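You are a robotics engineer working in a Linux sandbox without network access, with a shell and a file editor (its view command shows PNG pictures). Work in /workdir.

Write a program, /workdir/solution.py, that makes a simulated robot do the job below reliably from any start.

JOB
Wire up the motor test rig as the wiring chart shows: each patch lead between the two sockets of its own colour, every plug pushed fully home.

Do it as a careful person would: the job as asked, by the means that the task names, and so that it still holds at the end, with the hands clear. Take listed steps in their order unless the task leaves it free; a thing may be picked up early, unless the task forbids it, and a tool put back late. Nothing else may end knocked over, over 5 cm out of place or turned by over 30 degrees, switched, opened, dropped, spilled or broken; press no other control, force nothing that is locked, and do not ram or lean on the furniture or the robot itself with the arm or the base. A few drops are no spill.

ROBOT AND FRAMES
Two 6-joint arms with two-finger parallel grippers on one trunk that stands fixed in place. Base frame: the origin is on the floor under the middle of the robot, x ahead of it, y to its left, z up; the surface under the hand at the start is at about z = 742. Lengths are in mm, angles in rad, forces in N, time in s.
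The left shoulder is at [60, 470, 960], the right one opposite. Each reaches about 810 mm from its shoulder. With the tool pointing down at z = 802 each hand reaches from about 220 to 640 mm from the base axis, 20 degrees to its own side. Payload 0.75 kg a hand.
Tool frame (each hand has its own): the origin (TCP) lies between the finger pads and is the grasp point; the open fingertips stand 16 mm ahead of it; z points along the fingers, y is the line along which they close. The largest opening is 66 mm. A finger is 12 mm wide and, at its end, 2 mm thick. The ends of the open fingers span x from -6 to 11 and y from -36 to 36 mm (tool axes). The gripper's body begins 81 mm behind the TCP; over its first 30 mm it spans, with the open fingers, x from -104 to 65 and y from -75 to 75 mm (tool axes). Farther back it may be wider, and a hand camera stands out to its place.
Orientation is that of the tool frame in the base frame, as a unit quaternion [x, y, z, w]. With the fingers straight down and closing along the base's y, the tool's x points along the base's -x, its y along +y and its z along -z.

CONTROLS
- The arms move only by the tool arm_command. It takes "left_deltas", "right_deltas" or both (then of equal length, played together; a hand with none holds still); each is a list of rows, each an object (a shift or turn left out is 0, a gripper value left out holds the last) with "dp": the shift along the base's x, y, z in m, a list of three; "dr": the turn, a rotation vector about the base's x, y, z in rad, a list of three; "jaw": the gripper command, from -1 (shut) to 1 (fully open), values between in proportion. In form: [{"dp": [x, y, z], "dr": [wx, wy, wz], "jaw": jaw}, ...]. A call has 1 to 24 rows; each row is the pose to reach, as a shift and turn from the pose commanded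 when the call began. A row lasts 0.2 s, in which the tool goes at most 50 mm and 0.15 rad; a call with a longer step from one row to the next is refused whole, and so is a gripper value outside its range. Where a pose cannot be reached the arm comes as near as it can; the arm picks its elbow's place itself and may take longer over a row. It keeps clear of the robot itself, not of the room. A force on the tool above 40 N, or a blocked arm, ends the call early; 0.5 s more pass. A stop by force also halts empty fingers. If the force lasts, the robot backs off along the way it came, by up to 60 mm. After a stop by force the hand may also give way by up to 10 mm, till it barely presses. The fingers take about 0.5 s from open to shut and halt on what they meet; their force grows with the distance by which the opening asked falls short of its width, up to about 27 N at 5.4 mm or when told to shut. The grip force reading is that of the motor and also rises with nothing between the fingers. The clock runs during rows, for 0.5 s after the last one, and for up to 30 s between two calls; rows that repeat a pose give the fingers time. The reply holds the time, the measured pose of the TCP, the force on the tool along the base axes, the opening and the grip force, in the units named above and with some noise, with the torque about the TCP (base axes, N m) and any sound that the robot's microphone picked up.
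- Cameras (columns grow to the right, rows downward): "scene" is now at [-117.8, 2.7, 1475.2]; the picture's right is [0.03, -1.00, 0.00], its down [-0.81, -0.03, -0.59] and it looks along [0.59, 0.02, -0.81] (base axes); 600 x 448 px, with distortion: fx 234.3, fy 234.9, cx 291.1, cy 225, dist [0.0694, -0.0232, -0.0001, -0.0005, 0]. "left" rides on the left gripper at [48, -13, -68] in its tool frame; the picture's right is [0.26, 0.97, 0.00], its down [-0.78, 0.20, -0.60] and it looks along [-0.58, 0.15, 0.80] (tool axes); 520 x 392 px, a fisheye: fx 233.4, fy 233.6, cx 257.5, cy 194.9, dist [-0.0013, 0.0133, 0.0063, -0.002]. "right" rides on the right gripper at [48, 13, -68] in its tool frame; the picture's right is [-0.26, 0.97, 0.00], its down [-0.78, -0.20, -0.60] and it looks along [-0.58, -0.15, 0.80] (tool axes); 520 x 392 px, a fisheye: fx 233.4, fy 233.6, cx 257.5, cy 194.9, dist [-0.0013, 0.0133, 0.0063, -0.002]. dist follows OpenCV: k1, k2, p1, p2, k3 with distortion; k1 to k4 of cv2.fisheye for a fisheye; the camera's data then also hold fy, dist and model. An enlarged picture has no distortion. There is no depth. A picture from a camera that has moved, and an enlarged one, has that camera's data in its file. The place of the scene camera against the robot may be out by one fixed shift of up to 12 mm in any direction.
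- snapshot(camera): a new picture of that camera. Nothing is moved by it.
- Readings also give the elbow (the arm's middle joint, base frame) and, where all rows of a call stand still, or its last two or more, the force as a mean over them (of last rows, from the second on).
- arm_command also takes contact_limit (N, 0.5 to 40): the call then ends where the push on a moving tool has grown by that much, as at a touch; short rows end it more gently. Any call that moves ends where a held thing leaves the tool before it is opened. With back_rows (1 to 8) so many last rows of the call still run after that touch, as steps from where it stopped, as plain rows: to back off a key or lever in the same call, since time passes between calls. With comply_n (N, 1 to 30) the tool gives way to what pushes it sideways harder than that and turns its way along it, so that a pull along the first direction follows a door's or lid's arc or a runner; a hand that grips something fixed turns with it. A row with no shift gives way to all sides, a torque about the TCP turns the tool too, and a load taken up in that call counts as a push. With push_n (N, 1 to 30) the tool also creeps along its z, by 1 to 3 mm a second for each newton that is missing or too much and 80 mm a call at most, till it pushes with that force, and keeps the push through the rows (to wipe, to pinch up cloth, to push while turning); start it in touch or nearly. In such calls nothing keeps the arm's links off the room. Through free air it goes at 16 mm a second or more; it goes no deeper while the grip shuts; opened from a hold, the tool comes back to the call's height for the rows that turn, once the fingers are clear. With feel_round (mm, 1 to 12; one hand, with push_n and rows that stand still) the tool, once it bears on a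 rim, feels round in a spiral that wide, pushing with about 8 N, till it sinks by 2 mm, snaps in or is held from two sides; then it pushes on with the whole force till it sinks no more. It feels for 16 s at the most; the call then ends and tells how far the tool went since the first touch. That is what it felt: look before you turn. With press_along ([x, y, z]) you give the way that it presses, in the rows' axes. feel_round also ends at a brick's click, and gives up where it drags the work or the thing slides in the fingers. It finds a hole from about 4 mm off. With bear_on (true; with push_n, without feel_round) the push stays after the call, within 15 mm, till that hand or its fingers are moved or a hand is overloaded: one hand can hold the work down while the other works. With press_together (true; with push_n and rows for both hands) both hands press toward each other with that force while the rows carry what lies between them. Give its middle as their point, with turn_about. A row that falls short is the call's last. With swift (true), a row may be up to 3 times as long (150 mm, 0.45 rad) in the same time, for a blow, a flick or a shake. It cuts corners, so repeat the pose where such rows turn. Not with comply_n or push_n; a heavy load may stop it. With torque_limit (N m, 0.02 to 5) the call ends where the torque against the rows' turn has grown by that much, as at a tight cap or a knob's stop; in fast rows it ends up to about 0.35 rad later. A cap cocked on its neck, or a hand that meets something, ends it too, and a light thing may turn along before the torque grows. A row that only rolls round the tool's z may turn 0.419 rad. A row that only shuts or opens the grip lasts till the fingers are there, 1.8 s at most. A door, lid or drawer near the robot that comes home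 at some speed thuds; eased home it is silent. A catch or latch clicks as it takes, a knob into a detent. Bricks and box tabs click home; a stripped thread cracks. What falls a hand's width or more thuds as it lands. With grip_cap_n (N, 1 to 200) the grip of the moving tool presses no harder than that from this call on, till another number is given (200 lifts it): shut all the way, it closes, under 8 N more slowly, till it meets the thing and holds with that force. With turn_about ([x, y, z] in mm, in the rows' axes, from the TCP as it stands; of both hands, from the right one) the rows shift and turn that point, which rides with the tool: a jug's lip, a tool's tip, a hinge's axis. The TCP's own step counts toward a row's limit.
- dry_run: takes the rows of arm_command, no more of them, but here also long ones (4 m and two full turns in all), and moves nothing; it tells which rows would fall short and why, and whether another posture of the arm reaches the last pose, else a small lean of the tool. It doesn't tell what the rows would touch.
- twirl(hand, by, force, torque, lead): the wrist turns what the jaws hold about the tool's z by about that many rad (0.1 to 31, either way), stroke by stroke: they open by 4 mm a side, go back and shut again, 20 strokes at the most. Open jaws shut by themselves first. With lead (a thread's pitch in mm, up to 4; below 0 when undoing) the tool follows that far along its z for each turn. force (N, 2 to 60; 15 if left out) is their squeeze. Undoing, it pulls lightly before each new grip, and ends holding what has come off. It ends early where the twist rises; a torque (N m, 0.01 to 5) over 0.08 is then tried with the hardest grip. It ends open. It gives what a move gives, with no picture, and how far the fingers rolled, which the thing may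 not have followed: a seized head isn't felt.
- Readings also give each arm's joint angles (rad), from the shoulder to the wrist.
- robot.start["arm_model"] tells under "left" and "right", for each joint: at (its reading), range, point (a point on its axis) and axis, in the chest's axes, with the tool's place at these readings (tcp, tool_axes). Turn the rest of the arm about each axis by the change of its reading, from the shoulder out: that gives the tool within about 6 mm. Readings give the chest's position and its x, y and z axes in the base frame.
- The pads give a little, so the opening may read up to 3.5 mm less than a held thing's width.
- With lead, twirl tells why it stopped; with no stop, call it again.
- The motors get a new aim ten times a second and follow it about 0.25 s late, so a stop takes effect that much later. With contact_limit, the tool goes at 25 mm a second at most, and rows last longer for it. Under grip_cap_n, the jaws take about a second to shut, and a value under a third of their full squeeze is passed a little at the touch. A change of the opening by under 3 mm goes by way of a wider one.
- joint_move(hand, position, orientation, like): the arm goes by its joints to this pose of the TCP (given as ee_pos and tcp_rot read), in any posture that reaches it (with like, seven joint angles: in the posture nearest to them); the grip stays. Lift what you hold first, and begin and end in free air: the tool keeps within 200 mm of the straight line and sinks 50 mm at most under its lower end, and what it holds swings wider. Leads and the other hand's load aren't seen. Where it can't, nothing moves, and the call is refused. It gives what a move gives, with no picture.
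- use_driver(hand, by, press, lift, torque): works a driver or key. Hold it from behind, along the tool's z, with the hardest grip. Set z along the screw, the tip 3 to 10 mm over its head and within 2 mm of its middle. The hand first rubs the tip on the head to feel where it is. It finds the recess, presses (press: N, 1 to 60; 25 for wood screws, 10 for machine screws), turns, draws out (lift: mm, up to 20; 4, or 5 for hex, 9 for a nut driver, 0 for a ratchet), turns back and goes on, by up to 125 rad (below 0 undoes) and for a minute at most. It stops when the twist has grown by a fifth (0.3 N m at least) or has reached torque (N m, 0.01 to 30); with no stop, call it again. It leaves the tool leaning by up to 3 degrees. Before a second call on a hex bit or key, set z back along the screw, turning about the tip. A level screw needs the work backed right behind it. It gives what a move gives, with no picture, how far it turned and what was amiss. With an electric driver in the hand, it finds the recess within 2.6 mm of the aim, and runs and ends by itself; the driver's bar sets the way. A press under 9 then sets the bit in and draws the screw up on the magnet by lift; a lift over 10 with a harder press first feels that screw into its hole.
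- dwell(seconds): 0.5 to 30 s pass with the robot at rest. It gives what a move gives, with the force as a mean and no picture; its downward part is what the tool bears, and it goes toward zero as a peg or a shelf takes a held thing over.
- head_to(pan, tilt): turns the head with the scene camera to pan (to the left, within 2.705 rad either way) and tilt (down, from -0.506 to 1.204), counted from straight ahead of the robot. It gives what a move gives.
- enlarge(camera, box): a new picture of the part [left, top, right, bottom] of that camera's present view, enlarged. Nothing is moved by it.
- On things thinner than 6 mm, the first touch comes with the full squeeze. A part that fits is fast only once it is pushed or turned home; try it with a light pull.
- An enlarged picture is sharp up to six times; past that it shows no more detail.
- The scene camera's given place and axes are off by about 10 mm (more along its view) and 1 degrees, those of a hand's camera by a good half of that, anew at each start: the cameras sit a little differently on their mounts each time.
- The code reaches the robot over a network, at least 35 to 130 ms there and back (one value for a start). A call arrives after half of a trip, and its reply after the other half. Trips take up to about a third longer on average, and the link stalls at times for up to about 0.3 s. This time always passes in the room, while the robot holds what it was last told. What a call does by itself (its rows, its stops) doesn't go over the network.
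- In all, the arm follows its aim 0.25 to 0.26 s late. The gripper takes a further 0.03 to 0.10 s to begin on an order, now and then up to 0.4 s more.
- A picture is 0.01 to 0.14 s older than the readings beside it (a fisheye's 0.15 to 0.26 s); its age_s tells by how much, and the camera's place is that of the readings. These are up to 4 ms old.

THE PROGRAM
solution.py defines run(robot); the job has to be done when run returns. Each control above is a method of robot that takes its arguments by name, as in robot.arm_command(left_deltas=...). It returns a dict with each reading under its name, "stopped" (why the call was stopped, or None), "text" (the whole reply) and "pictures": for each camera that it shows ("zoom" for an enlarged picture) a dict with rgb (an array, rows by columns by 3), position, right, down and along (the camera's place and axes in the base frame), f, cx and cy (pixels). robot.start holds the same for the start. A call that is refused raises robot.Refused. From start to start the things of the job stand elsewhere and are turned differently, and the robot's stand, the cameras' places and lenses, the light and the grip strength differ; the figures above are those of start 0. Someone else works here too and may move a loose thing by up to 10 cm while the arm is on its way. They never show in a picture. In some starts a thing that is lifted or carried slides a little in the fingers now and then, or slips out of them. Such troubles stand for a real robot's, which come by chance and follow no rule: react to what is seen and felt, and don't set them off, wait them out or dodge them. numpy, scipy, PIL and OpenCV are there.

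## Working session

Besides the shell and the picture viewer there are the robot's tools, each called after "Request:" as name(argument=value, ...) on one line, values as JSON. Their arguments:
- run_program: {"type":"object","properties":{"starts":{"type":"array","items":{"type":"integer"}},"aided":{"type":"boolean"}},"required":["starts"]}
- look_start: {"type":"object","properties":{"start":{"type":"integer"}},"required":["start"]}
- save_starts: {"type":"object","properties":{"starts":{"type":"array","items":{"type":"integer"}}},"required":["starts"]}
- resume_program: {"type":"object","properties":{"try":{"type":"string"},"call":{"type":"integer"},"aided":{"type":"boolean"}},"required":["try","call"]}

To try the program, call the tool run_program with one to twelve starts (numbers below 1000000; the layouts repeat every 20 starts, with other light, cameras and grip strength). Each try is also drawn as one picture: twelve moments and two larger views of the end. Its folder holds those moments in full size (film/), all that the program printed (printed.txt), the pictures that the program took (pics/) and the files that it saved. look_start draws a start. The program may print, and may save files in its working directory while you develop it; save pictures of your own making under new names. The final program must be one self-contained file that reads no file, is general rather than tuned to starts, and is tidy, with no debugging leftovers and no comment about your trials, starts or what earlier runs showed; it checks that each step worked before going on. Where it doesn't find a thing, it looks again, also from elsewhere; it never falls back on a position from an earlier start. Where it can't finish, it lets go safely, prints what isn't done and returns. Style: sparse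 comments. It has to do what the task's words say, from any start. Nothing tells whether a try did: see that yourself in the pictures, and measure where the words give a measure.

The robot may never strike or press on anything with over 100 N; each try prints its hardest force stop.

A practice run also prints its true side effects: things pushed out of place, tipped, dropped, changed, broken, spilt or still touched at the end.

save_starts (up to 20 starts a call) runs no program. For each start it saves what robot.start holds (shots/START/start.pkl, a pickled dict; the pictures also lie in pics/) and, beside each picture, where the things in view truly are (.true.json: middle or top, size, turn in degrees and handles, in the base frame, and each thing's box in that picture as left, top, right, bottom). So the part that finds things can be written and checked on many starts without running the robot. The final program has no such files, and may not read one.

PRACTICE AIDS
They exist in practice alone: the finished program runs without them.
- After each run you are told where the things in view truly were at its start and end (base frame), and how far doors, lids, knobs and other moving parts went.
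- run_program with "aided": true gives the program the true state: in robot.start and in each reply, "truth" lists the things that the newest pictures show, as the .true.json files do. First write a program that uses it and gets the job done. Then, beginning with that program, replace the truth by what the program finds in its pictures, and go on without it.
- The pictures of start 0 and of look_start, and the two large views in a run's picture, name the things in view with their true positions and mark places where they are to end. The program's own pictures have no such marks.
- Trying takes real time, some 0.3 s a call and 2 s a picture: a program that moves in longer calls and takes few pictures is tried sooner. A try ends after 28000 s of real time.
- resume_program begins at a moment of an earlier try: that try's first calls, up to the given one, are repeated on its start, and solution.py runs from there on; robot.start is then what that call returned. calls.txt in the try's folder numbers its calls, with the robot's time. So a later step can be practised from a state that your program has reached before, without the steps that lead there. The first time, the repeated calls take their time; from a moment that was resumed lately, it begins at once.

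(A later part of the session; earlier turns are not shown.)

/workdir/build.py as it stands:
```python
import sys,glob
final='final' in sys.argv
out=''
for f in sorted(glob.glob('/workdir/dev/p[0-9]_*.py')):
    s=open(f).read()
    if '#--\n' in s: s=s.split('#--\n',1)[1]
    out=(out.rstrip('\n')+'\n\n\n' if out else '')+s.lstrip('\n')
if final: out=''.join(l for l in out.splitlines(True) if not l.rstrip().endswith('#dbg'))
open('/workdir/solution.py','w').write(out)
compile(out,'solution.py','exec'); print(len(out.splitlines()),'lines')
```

View /workdir/view/b1.png

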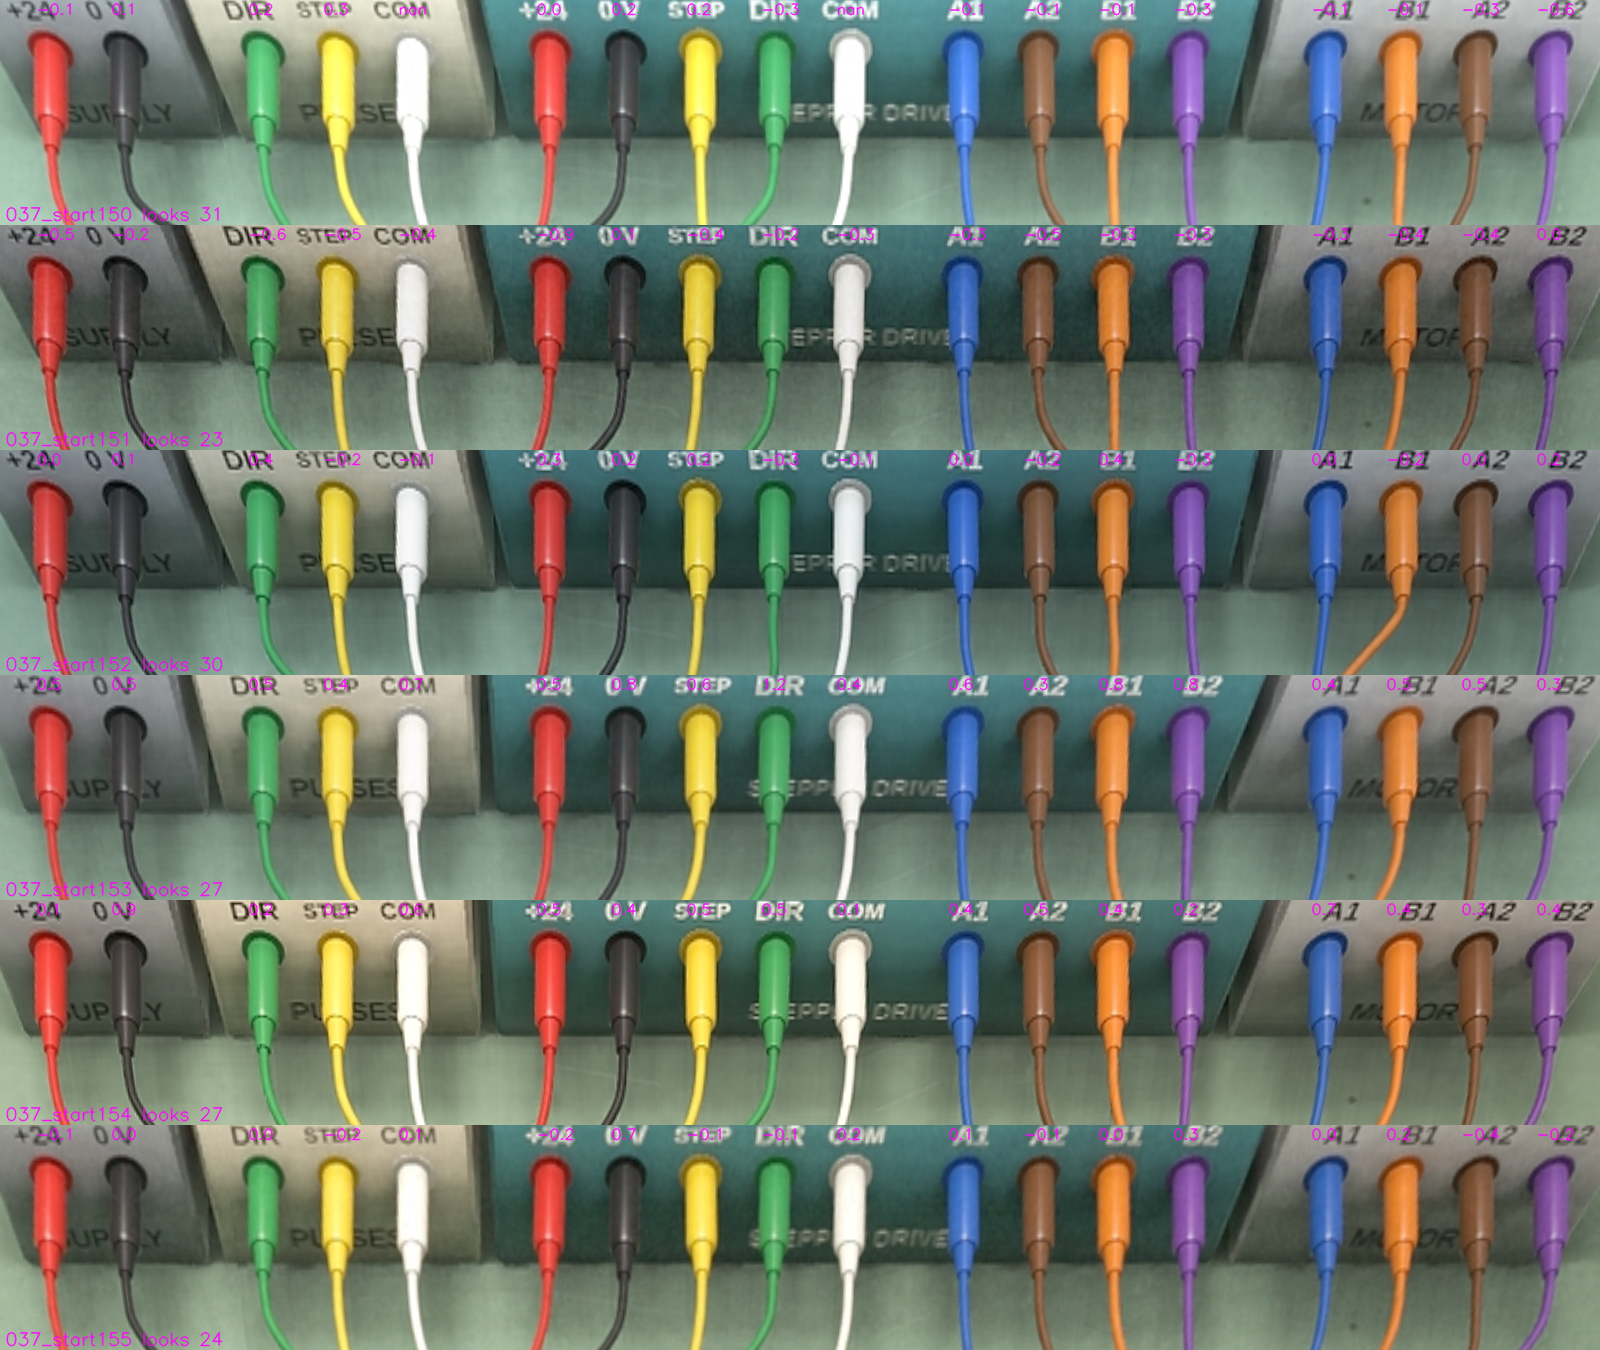

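View /workdir/view/b2.png

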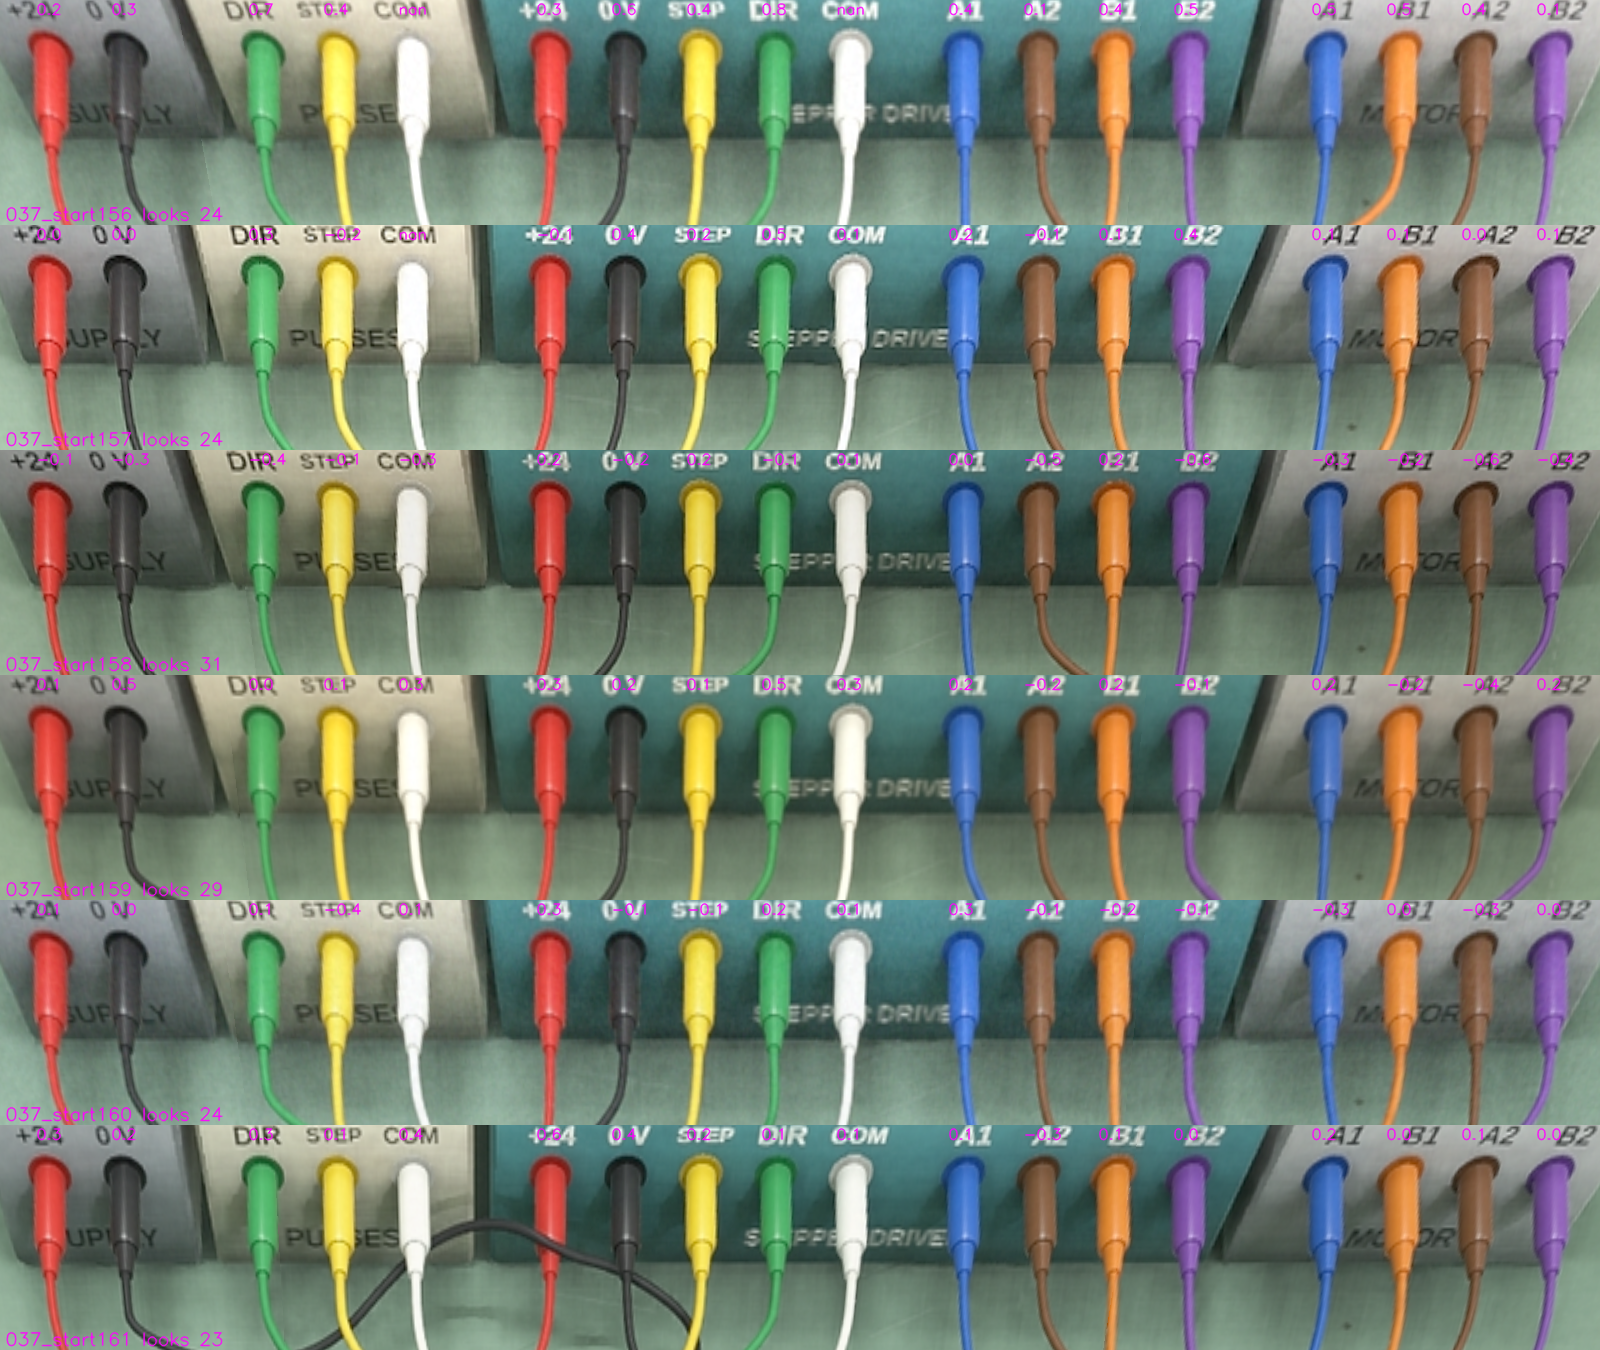

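```bash
cd /workdir; head -5 runs/037_start155/calls.txt; cut -c1-400 runs/037_start155/calls.txt | sed -n 40,75p; cat runs/037_start155/printed.txt; ls runs/037_start155/pics | head -20; cmp solution.py runs/037_start155/solution.py && echo same
```

```text
1 3.8 s arm_command
2 6.6 s arm_command
3 7.9 s head_to
4 8.0 s snapshot
5 8.1 s enlarge
40 79.6 s arm_command
41 80.9 s arm_command
42 82.9 s arm_command
43 83.9 s arm_command
44 85.4 s arm_command
45 86.4 s arm_command
46 87.4 s arm_command
47 88.7 s arm_command
48 89.7 s arm_command
49 90.7 s arm_command
50 91.7 s arm_command
51 92.8 s arm_command
52 94.6 s arm_command
53 96.1 s arm_command
54 101.5 s arm_command
55 104.6 s arm_command
56 104.7 s enlarge
57 104.8 s enlarge
58 105.0 s enlarge
59 114.6 s arm_command
60 114.8 s enlarge
61 116.6 s arm_command
62 118.6 s arm_command
63 119.6 s arm_command
64 120.7 s arm_command
65 121.7 s arm_command
66 121.8 s enlarge
67 125.3 s arm_command
68 125.4 s enlarge
69 127.9 s arm_command
70 129.6 s arm_command
71 131.2 s arm_command
72 133.2 s arm_command
73 134.9 s arm_command
74 136.7 s arm_command
75 137.7 s arm_command
All nine leads are plugged in.
000_left.json
000_left.png
000_right.json
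000_right.png
000_scene.json
000_scene.png
005_scene.json
005_scene.png
006_zoom.json
006_zoom.png
007_zoom.json
007_zoom.png
008_zoom.json
008_zoom.png
010_zoom.json
010_zoom.png
013_zoom.json
013_zoom.png
015_left.json
015_left.png
same
```

View /workdir/runs/037_start155/film.png

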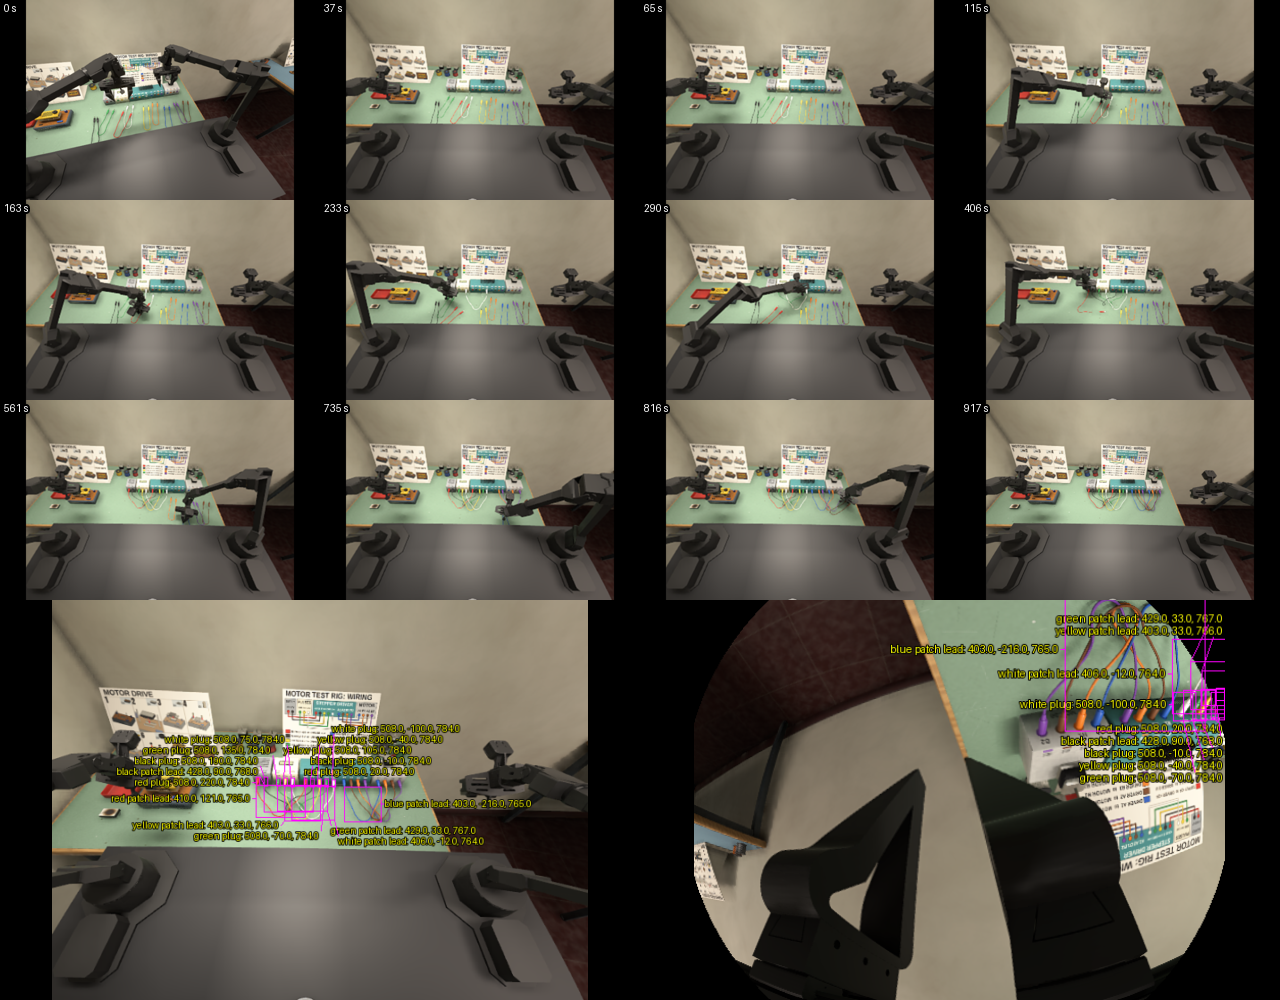

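```bash
cd /workdir; python3 build.py; grep -n "#dbg" solution.py | grep -i -E "stop|force" | cut -c1-220
```

```text
1580 lines
711:            log('STOP', reply['stopped'])  #dbg
1217:        log('down miss', arm.pose[:3, 3] - grasp[:3, 3], 'tip z %.1f' % (apply(arm.pose, [6, 0, 16])[2] - TABLE), arm.force)  #dbg
1248:            log('shut', arm.gap, arm.pose[:3, 3] - grasp[:3, 3], arm.force)  #dbg
1427:                log('tugged', arm.gap, arm.pose[:3, 3] - grasp[:3, 3], arm.force)  #dbg
1453:                log('shut', arm.gap, arm.pose[:3, 3] - grasp[:3, 3], arm.force)  #dbg
```

Request:
run_program(starts=[155], aided=true)

```text
start 155: the program ran to its end; ended at 971 s after 559 calls; force stops 0; side effects: none; picture: runs/038_start155/film.png
truly, at the start (base frame, mm): red patch lead middle [294.0, 128.0, 745.0]; red plug middle [412.0, 110.0, 748.0], turned -113.0 degrees; red plug middle [381.0, 51.0, 748.0], turned -116.0 degrees; black patch lead middle [282.0, 291.0, 745.0]; black plug middle [397.0, 312.0, 748.0], turned -86.0 degrees; black plug middle [391.0, 289.0, 748.0], turned -80.0 degrees; yellow patch lead middle [307.0, -64.0, 744.0]; yellow plug middle [421.0, -56.0, 748.0], turned -97.0 degrees; yellow plug middle [416.0, -98.0, 748.0], turned -97.0 degrees; green patch lead middle [339.0, 239.0, 744.0]; green plug middle [452.0, 222.0, 748.0], turned -107.0 degrees; green plug middle [438.0, 182.0, 748.0], turned -110.0 degrees; white patch lead middle [350.0, 71.0, 744.0]; white plug middle [460.0, 72.0, 748.0], turned -109.0 degrees; white plug middle [459.0, 25.0, 748.0], turned -102.0 degrees; blue patch lead middle [278.0, -226.0, 744.0]
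truly, at the end (base frame, mm): red patch lead middle [410.0, 123.0, 765.0]; red plug middle [508.0, 220.0, 784.0], turned -90.0 degrees; red plug middle [508.0, 20.0, 784.0], turned -91.0 degrees; black patch lead middle [430.0, 90.0, 768.0]; black plug middle [508.0, -10.0, 784.0], turned -91.0 degrees; black plug middle [508.0, 190.0, 784.0], turned -90.0 degrees; yellow patch lead middle [403.0, 33.0, 766.0]; yellow plug middle [508.0, 105.0, 784.0], turned -90.0 degrees; yellow plug middle [508.0, -40.0, 784.0], turned -89.0 degrees; green patch lead middle [428.0, 33.0, 767.0]; green plug middle [508.0, -70.0, 784.0], turned -91.0 degrees; green plug middle [508.0, 135.0, 784.0], turned -90.0 degrees; white patch lead middle [406.0, -10.0, 764.0]; white plug middle [508.0, 75.0, 784.0], turned -90.0 degrees; white plug middle [508.0, -100.0, 784.0], turned -91.0 degrees; blue patch lead middle [403.0, -218.0, 767.0]
All nine leads are plugged in.
```

```bash
cd /workdir; python3 build.py final; cmp solution.py dev/old/final_037.py && echo identical
```

```text
1518 lines
identical
```

Request:
run_program(starts=[182,183,184,185,186,187,228,189,245,249,248,175])

```text
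start 182: the program ran to its end; ended at 847 s after 519 calls; force stops 0; side effects: none; picture: runs/039_start182/film.png
truly, at the start (base frame, mm): red patch lead middle [281.0, 265.0, 745.0]; red plug middle [399.0, 275.0, 748.0], turned -88.0 degrees; red plug middle [387.0, 235.0, 748.0], turned -94.0 degrees; black patch lead middle [280.0, 454.0, 744.0]; black plug middle [392.0, 431.0, 748.0], turned -112.0 degrees; black plug middle [376.0, 392.0, 748.0], turned -112.0 degrees; yellow patch lead middle [352.0, 82.0, 744.0]; yellow plug middle [466.0, 103.0, 748.0], turned -97.0 degrees; yellow plug middle [461.0, 61.0, 748.0], turned -97.0 degrees; green patch lead middle [357.0, 319.0, 744.0]; green plug middle [453.0, 385.0, 748.0], turned -64.0 degrees; green plug middle [466.0, 344.0, 748.0], turned -66.0 degrees; white patch lead middle [260.0, 133.0, 744.0]; white plug middle [373.0, 152.0, 748.0], turned -91.0 degrees; white plug middle [372.0, 110.0, 748.0], turned -91.0 degrees; blue patch lead middle [317.0, -110.0, 744.0]
truly, at the end (base frame, mm): red patch lead middle [411.0, 270.0, 764.0]; red plug middle [508.0, 370.0, 784.0], turned -90.0 degrees; red plug middle [508.0, 170.0, 784.0], turned -90.0 degrees; black patch lead middle [429.0, 239.0, 769.0]; black plug middle [508.0, 140.0, 784.0], turned -90.0 degrees; black plug middle [508.0, 340.0, 784.0], turned -90.0 degrees; yellow patch lead middle [415.0, 184.0, 765.0]; yellow plug middle [508.0, 110.0, 784.0], turned -91.0 degrees; yellow plug middle [508.0, 255.0, 784.0], turned -90.0 degrees; green patch lead middle [419.0, 183.0, 779.0]; green plug middle [508.0, 80.0, 784.0], turned -91.0 degrees; green plug middle [508.0, 285.0, 784.0], turned -90.0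 degrees; white patch lead middle [406.0, 138.0, 765.0]; white plug middle [508.0, 225.0, 784.0], turned -90.0 degrees; white plug middle [508.0, 50.0, 784.0], turned -91.0 degrees; blue patch lead middle [403.0, -68.0, 763.0]
All nine leads are plugged in.

start 183: the program ran to its end; ended at 890 s after 535 calls; force stops 0; side effects: none; picture: runs/039_start183/film.png
truly, at the start (base frame, mm): red patch lead middle [269.0, 55.0, 744.0]; red plug middle [371.0, 107.0, 748.0], turned -74.0 degrees; red plug middle [383.0, 67.0, 748.0], turned -74.0 degrees; black patch lead middle [336.0, 223.0, 744.0]; black plug middle [431.0, 287.0, 748.0], turned -66.0 degrees; black plug middle [448.0, 248.0, 748.0], turned -66.0 degrees; yellow patch lead middle [321.0, -60.0, 744.0]; yellow plug middle [435.0, -65.0, 748.0], turned -103.0 degrees; yellow plug middle [425.0, -106.0, 748.0], turned -103.0 degrees; green patch lead middle [286.0, 186.0, 746.0]; green plug middle [401.0, 204.0, 748.0], turned -92.0 degrees; green plug middle [395.0, 162.0, 748.0], turned -89.0 degrees; white patch lead middle [350.0, 17.0, 744.0]; white plug middle [466.0, 19.0, 748.0], turned -116.0 degrees; white plug middle [448.0, -19.0, 748.0], turned -116.0 degrees; blue patch lead middle [277.0, -235.0, 744.0]
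truly, at the end (base frame, mm): red patch lead middle [410.0, 120.0, 765.0]; red plug middle [508.0, 220.0, 784.0], turned -90.0 degrees; red plug middle [508.0, 21.0, 784.0], turned -91.0 degrees; black patch lead middle [428.0, 90.0, 769.0]; black plug middle [508.0, -9.0, 784.0], turned -91.0 degrees; black plug middle [508.0, 190.0, 784.0], turned -90.0 degrees; yellow patch lead middle [402.0, 34.0, 766.0]; yellow plug middle [508.0, 105.0, 784.0], turned -90.0 degrees; yellow plug middle [508.0, -40.0, 784.0], turned -89.0 degrees; green patch lead middle [430.0, 33.0, 768.0]; green plug middle [508.0, -69.0, 784.0], turned -91.0 degrees; green plug middle [508.0, 135.0, 784.0], turned -90.0 degrees; white patch lead middle [408.0, -16.0, 764.0]; white plug middle [508.0, 75.0, 784.0], turned -90.0 degrees; white plug middle [508.0, -100.0, 784.0], turned -90.0 degrees; blue patch lead middle [403.0, -217.0, 766.0]
All nine leads are plugged in.

start 184: the program ran to its end; ended at 933 s after 565 calls; force stops 0; side effects: none; picture: runs/039_start184/film.png
truly, at the start (base frame, mm): red patch lead middle [285.0, 149.0, 745.0]; red plug middle [397.0, 168.0, 748.0], turned -92.0 degrees; red plug middle [397.0, 126.0, 748.0], turned -91.0 degrees; black patch lead middle [331.0, 383.0, 744.0]; black plug middle [445.0, 383.0, 748.0], turned -101.0 degrees; black plug middle [437.0, 342.0, 748.0], turned -101.0 degrees; yellow patch lead middle [307.0, -30.0, 744.0]; yellow plug middle [417.0, 3.0, 748.0], turned -84.0 degrees; yellow plug middle [421.0, -39.0, 748.0], turned -84.0 degrees; green patch lead middle [319.0, 213.0, 744.0]; green plug middle [429.0, 246.0, 748.0], turned -84.0 degrees; green plug middle [433.0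, 205.0, 748.0], turned -84.0 degrees; white patch lead middle [358.0, 120.0, 744.0]; white plug middle [470.0, 146.0, 748.0], turned -88.0 degrees; white plug middle [471.0, 104.0, 748.0], turned -88.0 degrees; blue patch lead middle [276.0, -242.0, 744.0]
truly, at the end (base frame, mm): red patch lead middle [410.0, 170.0, 765.0]; red plug middle [508.0, 270.0, 784.0], turned -90.0 degrees; red plug middle [508.0, 70.0, 784.0], turned -90.0 degrees; black patch lead middle [427.0, 141.0, 767.0]; black plug middle [508.0, 41.0, 784.0], turned -91.0 degrees; black plug middle [508.0, 240.0, 784.0], turned -90.0 degrees; yellow patch lead middle [403.0, 85.0, 765.0]; yellow plug middle [508.0, 155.0, 784.0], turned -90.0 degrees; yellow plug middle [508.0, 11.0, 784.0], turned -91.0 degrees; green patch lead middle [428.0, 83.0, 767.0]; green plug middle [508.0, -19.0, 784.0], turned -91.0 degrees; green plug middle [508.0, 185.0, 784.0], turned -90.0 degrees; white patch lead middle [406.0, 40.0, 764.0]; white plug middle [508.0, 125.0, 784.0], turned -90.0 degrees; white plug middle [508.0, -50.0, 784.0], turned -91.0 degrees; blue patch lead middle [403.0, -167.0, 765.0]
All nine leads are plugged in.

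start 185: the program ran to its end; ended at 862 s after 525 calls; force stops 0; side effects: none; picture: runs/039_start185/film.png
truly, at the start (base frame, mm): red patch lead middle [342.0, 259.0, 744.0]; red plug middle [456.0, 265.0, 748.0], turned -98.0 degrees; red plug middle [451.0, 223.0, 748.0], turned -98.0 degrees; black patch lead middle [331.0, 488.0, 744.0]; black plug middle [436.0, 444.0, 748.0], turned -123.0 degrees; black plug middle [413.0, 408.0, 748.0], turned -123.0 degrees; yellow patch lead middle [361.0, 78.0, 744.0]; yellow plug middle [472.0, 105.0, 748.0], turned -87.0 degrees; yellow plug middle [474.0, 63.0, 748.0], turned -87.0 degrees; green patch lead middle [275.0, 344.0, 744.0]; green plug middle [390.0, 350.0, 748.0], turned -98.0 degrees; green plug middle [384.0, 308.0, 748.0], turned -98.0 degrees; white patch lead middle [283.0, 143.0, 744.0]; white plug middle [391.0, 179.0, 748.0], turned -82.0 degrees; white plug middle [397.0, 137.0, 748.0], turned -82.0 degrees; blue patch lead middle [283.0, -135.0, 744.0]
truly, at the end (base frame, mm): red patch lead middle [411.0, 269.0, 763.0]; red plug middle [508.0, 370.0, 784.0], turned -90.0 degrees; red plug middle [508.0, 170.0, 784.0], turned -90.0 degrees; black patch lead middle [436.0, 238.0, 771.0]; black plug middle [508.0, 340.0, 784.0], turned -90.0 degrees; black plug middle [508.0, 140.0, 784.0], turned -91.0 degrees; yellow patch lead middle [419.0, 184.0, 762.0]; yellow plug middle [508.0, 110.0, 784.0], turned -91.0 degrees; yellow plug middle [508.0, 255.0, 784.0], turned -90.0 degrees; green patch lead middle [442.0, 173.0, 773.0]; green plug middle [508.0, 285.0, 784.0], turned -90.0 degrees; green plug middle [508.0, 80.0, 784.0], turned -91.0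 degrees; white patch lead middle [406.0, 140.0, 767.0]; white plug middle [508.0, 225.0, 784.0], turned -90.0 degrees; white plug middle [508.0, 50.0, 784.0], turned -90.0 degrees; blue patch lead middle [403.0, -67.0, 764.0]
All nine leads are plugged in.

start 186: the program ran to its end; ended at 1601 s after 943 calls; force stops 1, the hardest at 40 N; side effects: none; picture: runs/039_start186/film.png
truly, at the start (base frame, mm): red patch lead middle [279.0, 121.0, 744.0]; red plug middle [392.0, 104.0, 748.0], turned -110.0 degrees; red plug middle [378.0, 64.0, 748.0], turned -110.0 degrees; black patch lead middle [441.0, 283.0, 744.0]; black plug middle [546.0, 329.0, 748.0], turned -77.0 degrees; black plug middle [555.0, 288.0, 748.0], turned -77.0 degrees; yellow patch lead middle [338.0, -139.0, 745.0]; yellow plug middle [426.0, -67.0, 748.0], turned -65.0 degrees; yellow plug middle [448.0, -103.0, 748.0], turned -61.0 degrees; green patch lead middle [350.0, 234.0, 744.0]; green plug middle [458.0, 195.0, 748.0], turned -121.0 degrees; green plug middle [436.0, 158.0, 748.0], turned -121.0 degrees; white patch lead middle [356.0, -16.0, 744.0]; white plug middle [465.0, 19.0, 748.0], turned -83.0 degrees; white plug middle [471.0, -23.0, 748.0], turned -83.0 degrees; blue patch lead middle [292.0, -203.0, 746.0]
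truly, at the end (base frame, mm): red patch lead middle [411.0, 120.0, 763.0]; red plug middle [508.0, 220.0, 784.0], turned -90.0 degrees; red plug middle [508.0, 20.0, 784.0], turned -91.0 degrees; black patch lead middle [418.0, 98.0, 769.0]; black plug middle [508.0, 190.0, 784.0], turned -90.0 degrees; black plug middle [508.0, -10.0, 784.0], turned -91.0 degrees; yellow patch lead middle [458.0, -26.0, 786.0]; yellow plug middle [508.0, -40.0, 784.0], turned -90.0 degrees; yellow plug middle [508.0, 105.0, 784.0], turned -90.0 degrees; green patch lead middle [432.0, 29.0, 769.0]; green plug middle [508.0, -70.0, 784.0], turned -90.0 degrees; green plug middle [508.0, 135.0, 784.0], turned -91.0 degrees; white patch lead middle [409.0, -12.0, 759.0]; white plug middle [508.0, 75.0, 784.0], turned -91.0 degrees; white plug middle [508.0, -100.0, 784.0], turned -90.0 degrees; blue patch lead middle [475.0, -189.0, 782.0]
All nine leads are plugged in.

start 187: the program ran to its end; ended at 966 s after 581 calls; force stops 0; side effects: none; picture: runs/039_start187/film.png
truly, at the start (base frame, mm): red patch lead middle [347.0, 153.0, 744.0]; red plug middle [461.0, 160.0, 748.0], turned -97.0 degrees; red plug middle [456.0, 119.0, 748.0], turned -97.0 degrees; black patch lead middle [366.0, 286.0, 744.0]; black plug middle [454.0, 357.0, 748.0], turned -67.0 degrees; black plug middle [476.0, 320.0, 748.0], turned -61.0 degrees; yellow patch lead middle [294.0, -7.0, 744.0]; yellow plug middle [408.0, 4.0, 748.0], turned -95.0 degrees; yellow plug middle [404.0, -38.0, 748.0], turned -95.0 degrees; green patch lead middle [295.0, 254.0, 745.0]; green plug middle [407.0, 248.0, 748.0], turned -104.0 degrees; green plug middle [400.0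, 205.0, 748.0], turned -105.0 degrees; white patch lead middle [307.0, 62.0, 744.0]; white plug middle [419.0, 88.0, 748.0], turned -87.0 degrees; white plug middle [421.0, 46.0, 748.0], turned -87.0 degrees; blue patch lead middle [288.0, -235.0, 744.0]
truly, at the end (base frame, mm): red patch lead middle [411.0, 170.0, 763.0]; red plug middle [508.0, 270.0, 784.0], turned -90.0 degrees; red plug middle [508.0, 70.0, 784.0], turned -90.0 degrees; black patch lead middle [427.0, 140.0, 768.0]; black plug middle [508.0, 40.0, 784.0], turned -91.0 degrees; black plug middle [508.0, 240.0, 784.0], turned -90.0 degrees; yellow patch lead middle [403.0, 84.0, 763.0]; yellow plug middle [508.0, 155.0, 784.0], turned -90.0 degrees; yellow plug middle [508.0, 10.0, 784.0], turned -91.0 degrees; green patch lead middle [427.0, 82.0, 773.0]; green plug middle [508.0, -20.0, 784.0], turned -91.0 degrees; green plug middle [508.0, 185.0, 784.0], turned -90.0 degrees; white patch lead middle [405.0, 42.0, 769.0]; white plug middle [508.0, 125.0, 784.0], turned -90.0 degrees; white plug middle [508.0, -50.0, 784.0], turned -91.0 degrees; blue patch lead middle [403.0, -168.0, 763.0]
All nine leads are plugged in.

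start 228: the program ran to its end; ended at 1747 s after 986 calls; force stops 0; side effects: none; picture: runs/039_start228/film.png
truly, at the start (base frame, mm): red patch lead middle [259.0, 1.0, 745.0]; red plug middle [355.0, 57.0, 748.0], turned -73.0 degrees; red plug middle [372.0, 26.0, 751.0], turned -67.0 degrees; black patch lead middle [434.0, 214.0, 744.0]; black plug middle [512.0, 296.0, 748.0], turned -52.0 degrees; black plug middle [539.0, 263.0, 748.0], turned -52.0 degrees; yellow patch lead middle [334.0, -136.0, 745.0]; yellow plug middle [445.0, -101.0, 748.0], turned -85.0 degrees; yellow plug middle [446.0, -142.0, 748.0], turned -82.0 degrees; green patch lead middle [323.0, 122.0, 744.0]; green plug middle [431.0, 158.0, 748.0], turned -82.0 degrees; green plug middle [437.0, 117.0, 748.0], turned -82.0 degrees; white patch lead middle [339.0, 25.0, 745.0]; white plug middle [451.0, 5.0, 748.0], turned -107.0 degrees; white plug middle [439.0, -27.0, 748.0], turned -112.0 degrees; blue patch lead middle [316.0, -286.0, 744.0]
truly, at the end (base frame, mm): red patch lead middle [464.0, 47.0, 783.0]; red plug middle [508.0, -30.0, 784.0], turned 90.0 degrees; red plug middle [508.0, 170.0, 784.0], turned -89.0 degrees; black patch lead middle [457.0, 21.0, 767.0]; black plug middle [508.0, 140.0, 784.0], turned -89.0 degrees; black plug middle [508.0, -60.0, 784.0], turned -90.0 degrees; yellow patch lead middle [443.0, -67.0, 776.0]; yellow plug middle [508.0, 55.0, 784.0], turned -91.0 degrees; yellow plug middle [507.0, -90.0, 784.0], turned -89.0 degrees; green patch lead middle [479.0, -42.0, 773.0]; green plug middle [508.0, -120.0, 784.0], turned -90.0 degrees; green plug middle [508.0, 85.0, 784.0], turned -90.0 degrees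; white patch lead middle [449.0, -32.0, 779.0]; white plug middle [508.0, 25.0, 784.0], turned -90.0 degrees; white plug middle [508.0, -150.0, 784.0], turned -90.0 degrees; blue patch lead middle [403.0, -268.0, 763.0]
All nine leads are plugged in.

start 189: the program ran to its end; ended at 1055 s after 600 calls; force stops 0; side effects: none; picture: runs/039_start189/film.png
truly, at the start (base frame, mm): red patch lead middle [275.0, 76.0, 744.0]; red plug middle [390.0, 74.0, 748.0], turned -102.0 degrees; red plug middle [381.0, 33.0, 748.0], turned -101.0 degrees; black patch lead middle [334.0, 246.0, 744.0]; black plug middle [448.0, 241.0, 748.0], turned -103.0 degrees; black plug middle [439.0, 200.0, 748.0], turned -103.0 degrees; yellow patch lead middle [289.0, -167.0, 744.0]; yellow plug middle [389.0, -111.0, 748.0], turned -71.0 degrees; yellow plug middle [402.0, -150.0, 748.0], turned -71.0 degrees; green patch lead middle [257.0, 135.0, 744.0]; green plug middle [370.0, 152.0, 748.0], turned -92.0 degrees; green plug middle [369.0, 110.0, 748.0], turned -92.0 degrees; white patch lead middle [361.0, 3.0, 744.0]; white plug middle [474.0, 22.0, 748.0], turned -91.0 degrees; white plug middle [473.0, -20.0, 748.0], turned -91.0 degrees; blue patch lead middle [339.0, -276.0, 745.0]
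truly, at the end (base frame, mm): red patch lead middle [411.0, 71.0, 763.0]; red plug middle [508.0, 170.0, 784.0], turned -90.0 degrees; red plug middle [508.0, -30.0, 784.0], turned -91.0 degrees; black patch lead middle [432.0, 39.0, 770.0]; black plug middle [508.0, -60.0, 784.0], turned -90.0 degrees; black plug middle [508.0, 140.0, 784.0], turned -90.0 degrees; yellow patch lead middle [412.0, -21.0, 776.0]; yellow plug middle [508.0, -90.0, 784.0], turned -90.0 degrees; yellow plug middle [508.0, 55.0, 784.0], turned -90.0 degrees; green patch lead middle [423.0, -14.0, 773.0]; green plug middle [508.0, -120.0, 784.0], turned -90.0 degrees; green plug middle [508.0, 85.0, 784.0], turned -90.0 degrees; white patch lead middle [407.0, -64.0, 763.0]; white plug middle [508.0, 25.0, 784.0], turned -89.0 degrees; white plug middle [508.0, -150.0, 784.0], turned -90.0 degrees; blue patch lead middle [424.0, -293.0, 771.0]
All nine leads are plugged in.

start 245: the program ran to its end; ended at 851 s after 517 calls; force stops 0; side effects: none; picture: runs/039_start245/film.png
truly, at the start (base frame, mm): red patch lead middle [342.0, 259.0, 744.0]; red plug middle [456.0, 265.0, 748.0], turned -98.0 degrees; red plug middle [451.0, 223.0, 748.0], turned -98.0 degrees; black patch lead middle [331.0, 488.0, 744.0]; black plug middle [436.0, 444.0, 748.0], turned -123.0 degrees; black plug middle [413.0, 408.0, 748.0], turned -123.0 degrees; yellow patch lead middle [361.0, 78.0, 744.0]; yellow plug middle [472.0, 105.0, 748.0], turned -87.0 degrees; yellow plug middle [474.0, 63.0, 748.0], turned -87.0 degrees; green patch lead middle [275.0, 344.0, 744.0]; green plug middle [390.0, 350.0, 748.0], turned -98.0 degrees; green plug middle [384.0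, 308.0, 748.0], turned -98.0 degrees; white patch lead middle [283.0, 143.0, 744.0]; white plug middle [391.0, 179.0, 748.0], turned -82.0 degrees; white plug middle [397.0, 137.0, 748.0], turned -82.0 degrees; blue patch lead middle [283.0, -135.0, 744.0]
truly, at the end (base frame, mm): red patch lead middle [411.0, 270.0, 763.0]; red plug middle [508.0, 370.0, 784.0], turned -90.0 degrees; red plug middle [508.0, 170.0, 784.0], turned -90.0 degrees; black patch lead middle [434.0, 237.0, 772.0]; black plug middle [508.0, 340.0, 784.0], turned -90.0 degrees; black plug middle [508.0, 140.0, 784.0], turned -91.0 degrees; yellow patch lead middle [416.0, 183.0, 764.0]; yellow plug middle [508.0, 110.0, 784.0], turned -91.0 degrees; yellow plug middle [508.0, 255.0, 784.0], turned -90.0 degrees; green patch lead middle [422.0, 183.0, 778.0]; green plug middle [508.0, 80.0, 784.0], turned -91.0 degrees; green plug middle [508.0, 285.0, 784.0], turned -90.0 degrees; white patch lead middle [406.0, 142.0, 766.0]; white plug middle [508.0, 225.0, 784.0], turned -91.0 degrees; white plug middle [508.0, 50.0, 784.0], turned -90.0 degrees; blue patch lead middle [403.0, -67.0, 764.0]
All nine leads are plugged in.

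start 249: the program ran to its end; ended at 973 s after 585 calls; force stops 0; side effects: none; picture: runs/039_start249/film.png
truly, at the start (base frame, mm): red patch lead middle [275.0, 76.0, 744.0]; red plug middle [390.0, 74.0, 748.0], turned -102.0 degrees; red plug middle [381.0, 33.0, 748.0], turned -101.0 degrees; black patch lead middle [334.0, 246.0, 744.0]; black plug middle [448.0, 241.0, 748.0], turned -103.0 degrees; black plug middle [439.0, 200.0, 748.0], turned -103.0 degrees; yellow patch lead middle [289.0, -167.0, 744.0]; yellow plug middle [389.0, -111.0, 748.0], turned -71.0 degrees; yellow plug middle [402.0, -150.0, 748.0], turned -71.0 degrees; green patch lead middle [257.0, 135.0, 744.0]; green plug middle [370.0, 152.0, 748.0], turned -92.0 degrees; green plug middle [369.0, 110.0, 748.0], turned -92.0 degrees; white patch lead middle [361.0, 3.0, 744.0]; white plug middle [474.0, 22.0, 748.0], turned -91.0 degrees; white plug middle [473.0, -20.0, 748.0], turned -91.0 degrees; blue patch lead middle [339.0, -276.0, 745.0]
truly, at the end (base frame, mm): red patch lead middle [411.0, 71.0, 763.0]; red plug middle [508.0, 170.0, 784.0], turned -90.0 degrees; red plug middle [508.0, -30.0, 784.0], turned -91.0 degrees; black patch lead middle [433.0, 37.0, 769.0]; black plug middle [508.0, -60.0, 784.0], turned -89.0 degrees; black plug middle [508.0, 140.0, 784.0], turned -90.0 degrees; yellow patch lead middle [411.0, -21.0, 774.0]; yellow plug middle [508.0, -90.0, 784.0], turned -90.0 degrees; yellow plug middle [508.0, 55.0, 784.0], turned -90.0 degrees; green patch lead middle [423.0, -15.0, 772.0]; green plug middle [508.0, -120.0, 784.0], turned -90.0 degrees; green plug middle [508.0, 85.0, 784.0], turned -90.0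 degrees; white patch lead middle [407.0, -64.0, 762.0]; white plug middle [508.0, 25.0, 784.0], turned -89.0 degrees; white plug middle [508.0, -150.0, 784.0], turned -90.0 degrees; blue patch lead middle [404.0, -274.0, 763.0]
All nine leads are plugged in.

start 248: the program ran to its end; ended at 1539 s after 924 calls; force stops 0; side effects: none; picture: runs/039_start248/film.png
truly, at the start (base frame, mm): red patch lead middle [259.0, 1.0, 745.0]; red plug middle [355.0, 57.0, 748.0], turned -73.0 degrees; red plug middle [372.0, 26.0, 751.0], turned -67.0 degrees; black patch lead middle [434.0, 214.0, 744.0]; black plug middle [512.0, 296.0, 748.0], turned -52.0 degrees; black plug middle [539.0, 263.0, 748.0], turned -52.0 degrees; yellow patch lead middle [334.0, -136.0, 745.0]; yellow plug middle [445.0, -101.0, 748.0], turned -85.0 degrees; yellow plug middle [446.0, -142.0, 748.0], turned -82.0 degrees; green patch lead middle [323.0, 122.0, 744.0]; green plug middle [431.0, 158.0, 748.0], turned -82.0 degrees; green plug middle [437.0, 117.0, 748.0], turned -82.0 degrees; white patch lead middle [339.0, 25.0, 745.0]; white plug middle [451.0, 5.0, 748.0], turned -107.0 degrees; white plug middle [439.0, -27.0, 748.0], turned -112.0 degrees; blue patch lead middle [316.0, -286.0, 744.0]
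truly, at the end (base frame, mm): red patch lead middle [448.0, 48.0, 775.0]; red plug middle [508.0, -30.0, 784.0], turned -90.0 degrees; red plug middle [508.0, 170.0, 784.0], turned 90.0 degrees; black patch lead middle [455.0, 38.0, 771.0]; black plug middle [508.0, 140.0, 784.0], turned -90.0 degrees; black plug middle [508.0, -60.0, 784.0], turned -89.0 degrees; yellow patch lead middle [452.0, -74.0, 777.0]; yellow plug middle [508.0, 55.0, 784.0], turned -90.0 degrees; yellow plug middle [508.0, -90.0, 784.0], turned -89.0 degrees; green patch lead middle [480.0, -43.0, 768.0]; green plug middle [508.0, -120.0, 784.0], turned -89.0 degrees; green plug middle [508.0, 85.0, 784.0], turned -90.0 degrees; white patch lead middle [445.0, -42.0, 769.0]; white plug middle [508.0, 25.0, 784.0], turned -90.0 degrees; white plug middle [508.0, -150.0, 784.0], turned -90.0 degrees; blue patch lead middle [404.0, -268.0, 762.0]
All nine leads are plugged in.

start 175: the program ran to its end; ended at 893 s after 531 calls; force stops 0; side effects: none; picture: runs/039_start175/film.png
truly, at the start (base frame, mm): red patch lead middle [294.0, 128.0, 745.0]; red plug middle [412.0, 110.0, 748.0], turned -113.0 degrees; red plug middle [381.0, 51.0, 748.0], turned -116.0 degrees; black patch lead middle [282.0, 291.0, 745.0]; black plug middle [397.0, 312.0, 748.0], turned -86.0 degrees; black plug middle [391.0, 289.0, 748.0], turned -80.0 degrees; yellow patch lead middle [307.0, -64.0, 744.0]; yellow plug middle [421.0, -56.0, 748.0], turned -97.0 degrees; yellow plug middle [416.0, -98.0, 748.0], turned -97.0 degrees; green patch lead middle [339.0, 239.0, 744.0]; green plug middle [452.0, 222.0, 748.0], turned -107.0 degrees; green plug middle [438.0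, 182.0, 748.0], turned -110.0 degrees; white patch lead middle [350.0, 71.0, 744.0]; white plug middle [460.0, 72.0, 748.0], turned -109.0 degrees; white plug middle [459.0, 25.0, 748.0], turned -102.0 degrees; blue patch lead middle [278.0, -226.0, 744.0]
truly, at the end (base frame, mm): red patch lead middle [410.0, 121.0, 765.0]; red plug middle [508.0, 220.0, 784.0], turned -90.0 degrees; red plug middle [508.0, 20.0, 784.0], turned -91.0 degrees; black patch lead middle [429.0, 90.0, 767.0]; black plug middle [508.0, -10.0, 784.0], turned -91.0 degrees; black plug middle [508.0, 190.0, 784.0], turned -90.0 degrees; yellow patch lead middle [403.0, 33.0, 765.0]; yellow plug middle [508.0, 105.0, 784.0], turned -90.0 degrees; yellow plug middle [508.0, -40.0, 784.0], turned -89.0 degrees; green patch lead middle [429.0, 33.0, 766.0]; green plug middle [508.0, -70.0, 784.0], turned -91.0 degrees; green plug middle [508.0, 135.0, 784.0], turned -90.0 degrees; white patch lead middle [406.0, -12.0, 764.0]; white plug middle [508.0, 75.0, 784.0], turned -90.0 degrees; white plug middle [508.0, -100.0, 784.0], turned -91.0 degrees; blue patch lead middle [403.0, -216.0, 765.0]
All nine leads are plugged in.
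```

```bash
cd /workdir; python3 dev/g7.py 039_start{228,248,186,189,249,187} && cp view/b.png view/b1.png; python3 dev/g7.py 039_start{182,183,184,185,245,175} && cp view/b.png view/b2.png; cat dev/g7.py
```

```text
import sys,json,re; sys.path.insert(0,'dev')
from rd import *
from PIL import Image
# close view of the sockets in the last look, from the saved pictures: g7.py run ...
def load(f):
    d=json.load(open(f[:-4]+'.json')); d['rgb']=np.array(Image.open(f).convert('RGB')); return View(d)
def looks(run):
    fs=sorted(glob.glob('runs/'+run+'/pics/*_zoom.png'),key=lambda f:int(re.search(r'(\d+)_zoom',f).group(1)))
    fs=[f for f in fs if json.load(open(f[:-4]+'.json'))['position'][2]>1400]
    return [fs[i:i+3] for i in range(0,len(fs),3)]
def rig(run):
    L=looks(run)
    for l in L:
        r=find_rig([load(f) for f in l])
        if r: return L,r[0],r[1]
if __name__=='__main__':
  ims=[]
  for a in sys.argv[1:]:
    run,*i=a.split(':'); L,S,eye=rig(run)
    views=[load(f) for f in L[int(i[0]) if i else -1]]
    for v in views: v.T=eye
    P=grid(np.array([S[0,0]+20,S[0,1]+20,SOCKET_Z]),-X,np.arange(0,90,0.4),-Y,np.arange(0,640,0.4))
    im,_=mosaic(views,P)
    im=np.clip(255*(im/255)**0.8,0,255).astype(np.uint8).copy()
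    for k,s in enumerate(S):
        v=min(views,key=lambda v: np.abs(v.project(s)/v.rgb.shape[1::-1]-0.5).max())
        st=standing_out(v,s)
        cv2.putText(im,'%.1f'%(np.nan if st is None else st),(int((S[0,1]+20-s[1])/0.4)-14,14),0,0.5,(255,0,255),1,cv2.LINE_AA)
    cv2.putText(im,a+' looks %d'%len(L),(5,220),0,0.6,(255,0,255),1,cv2.LINE_AA)
    ims.append(im)
  tile(ims,1)
```

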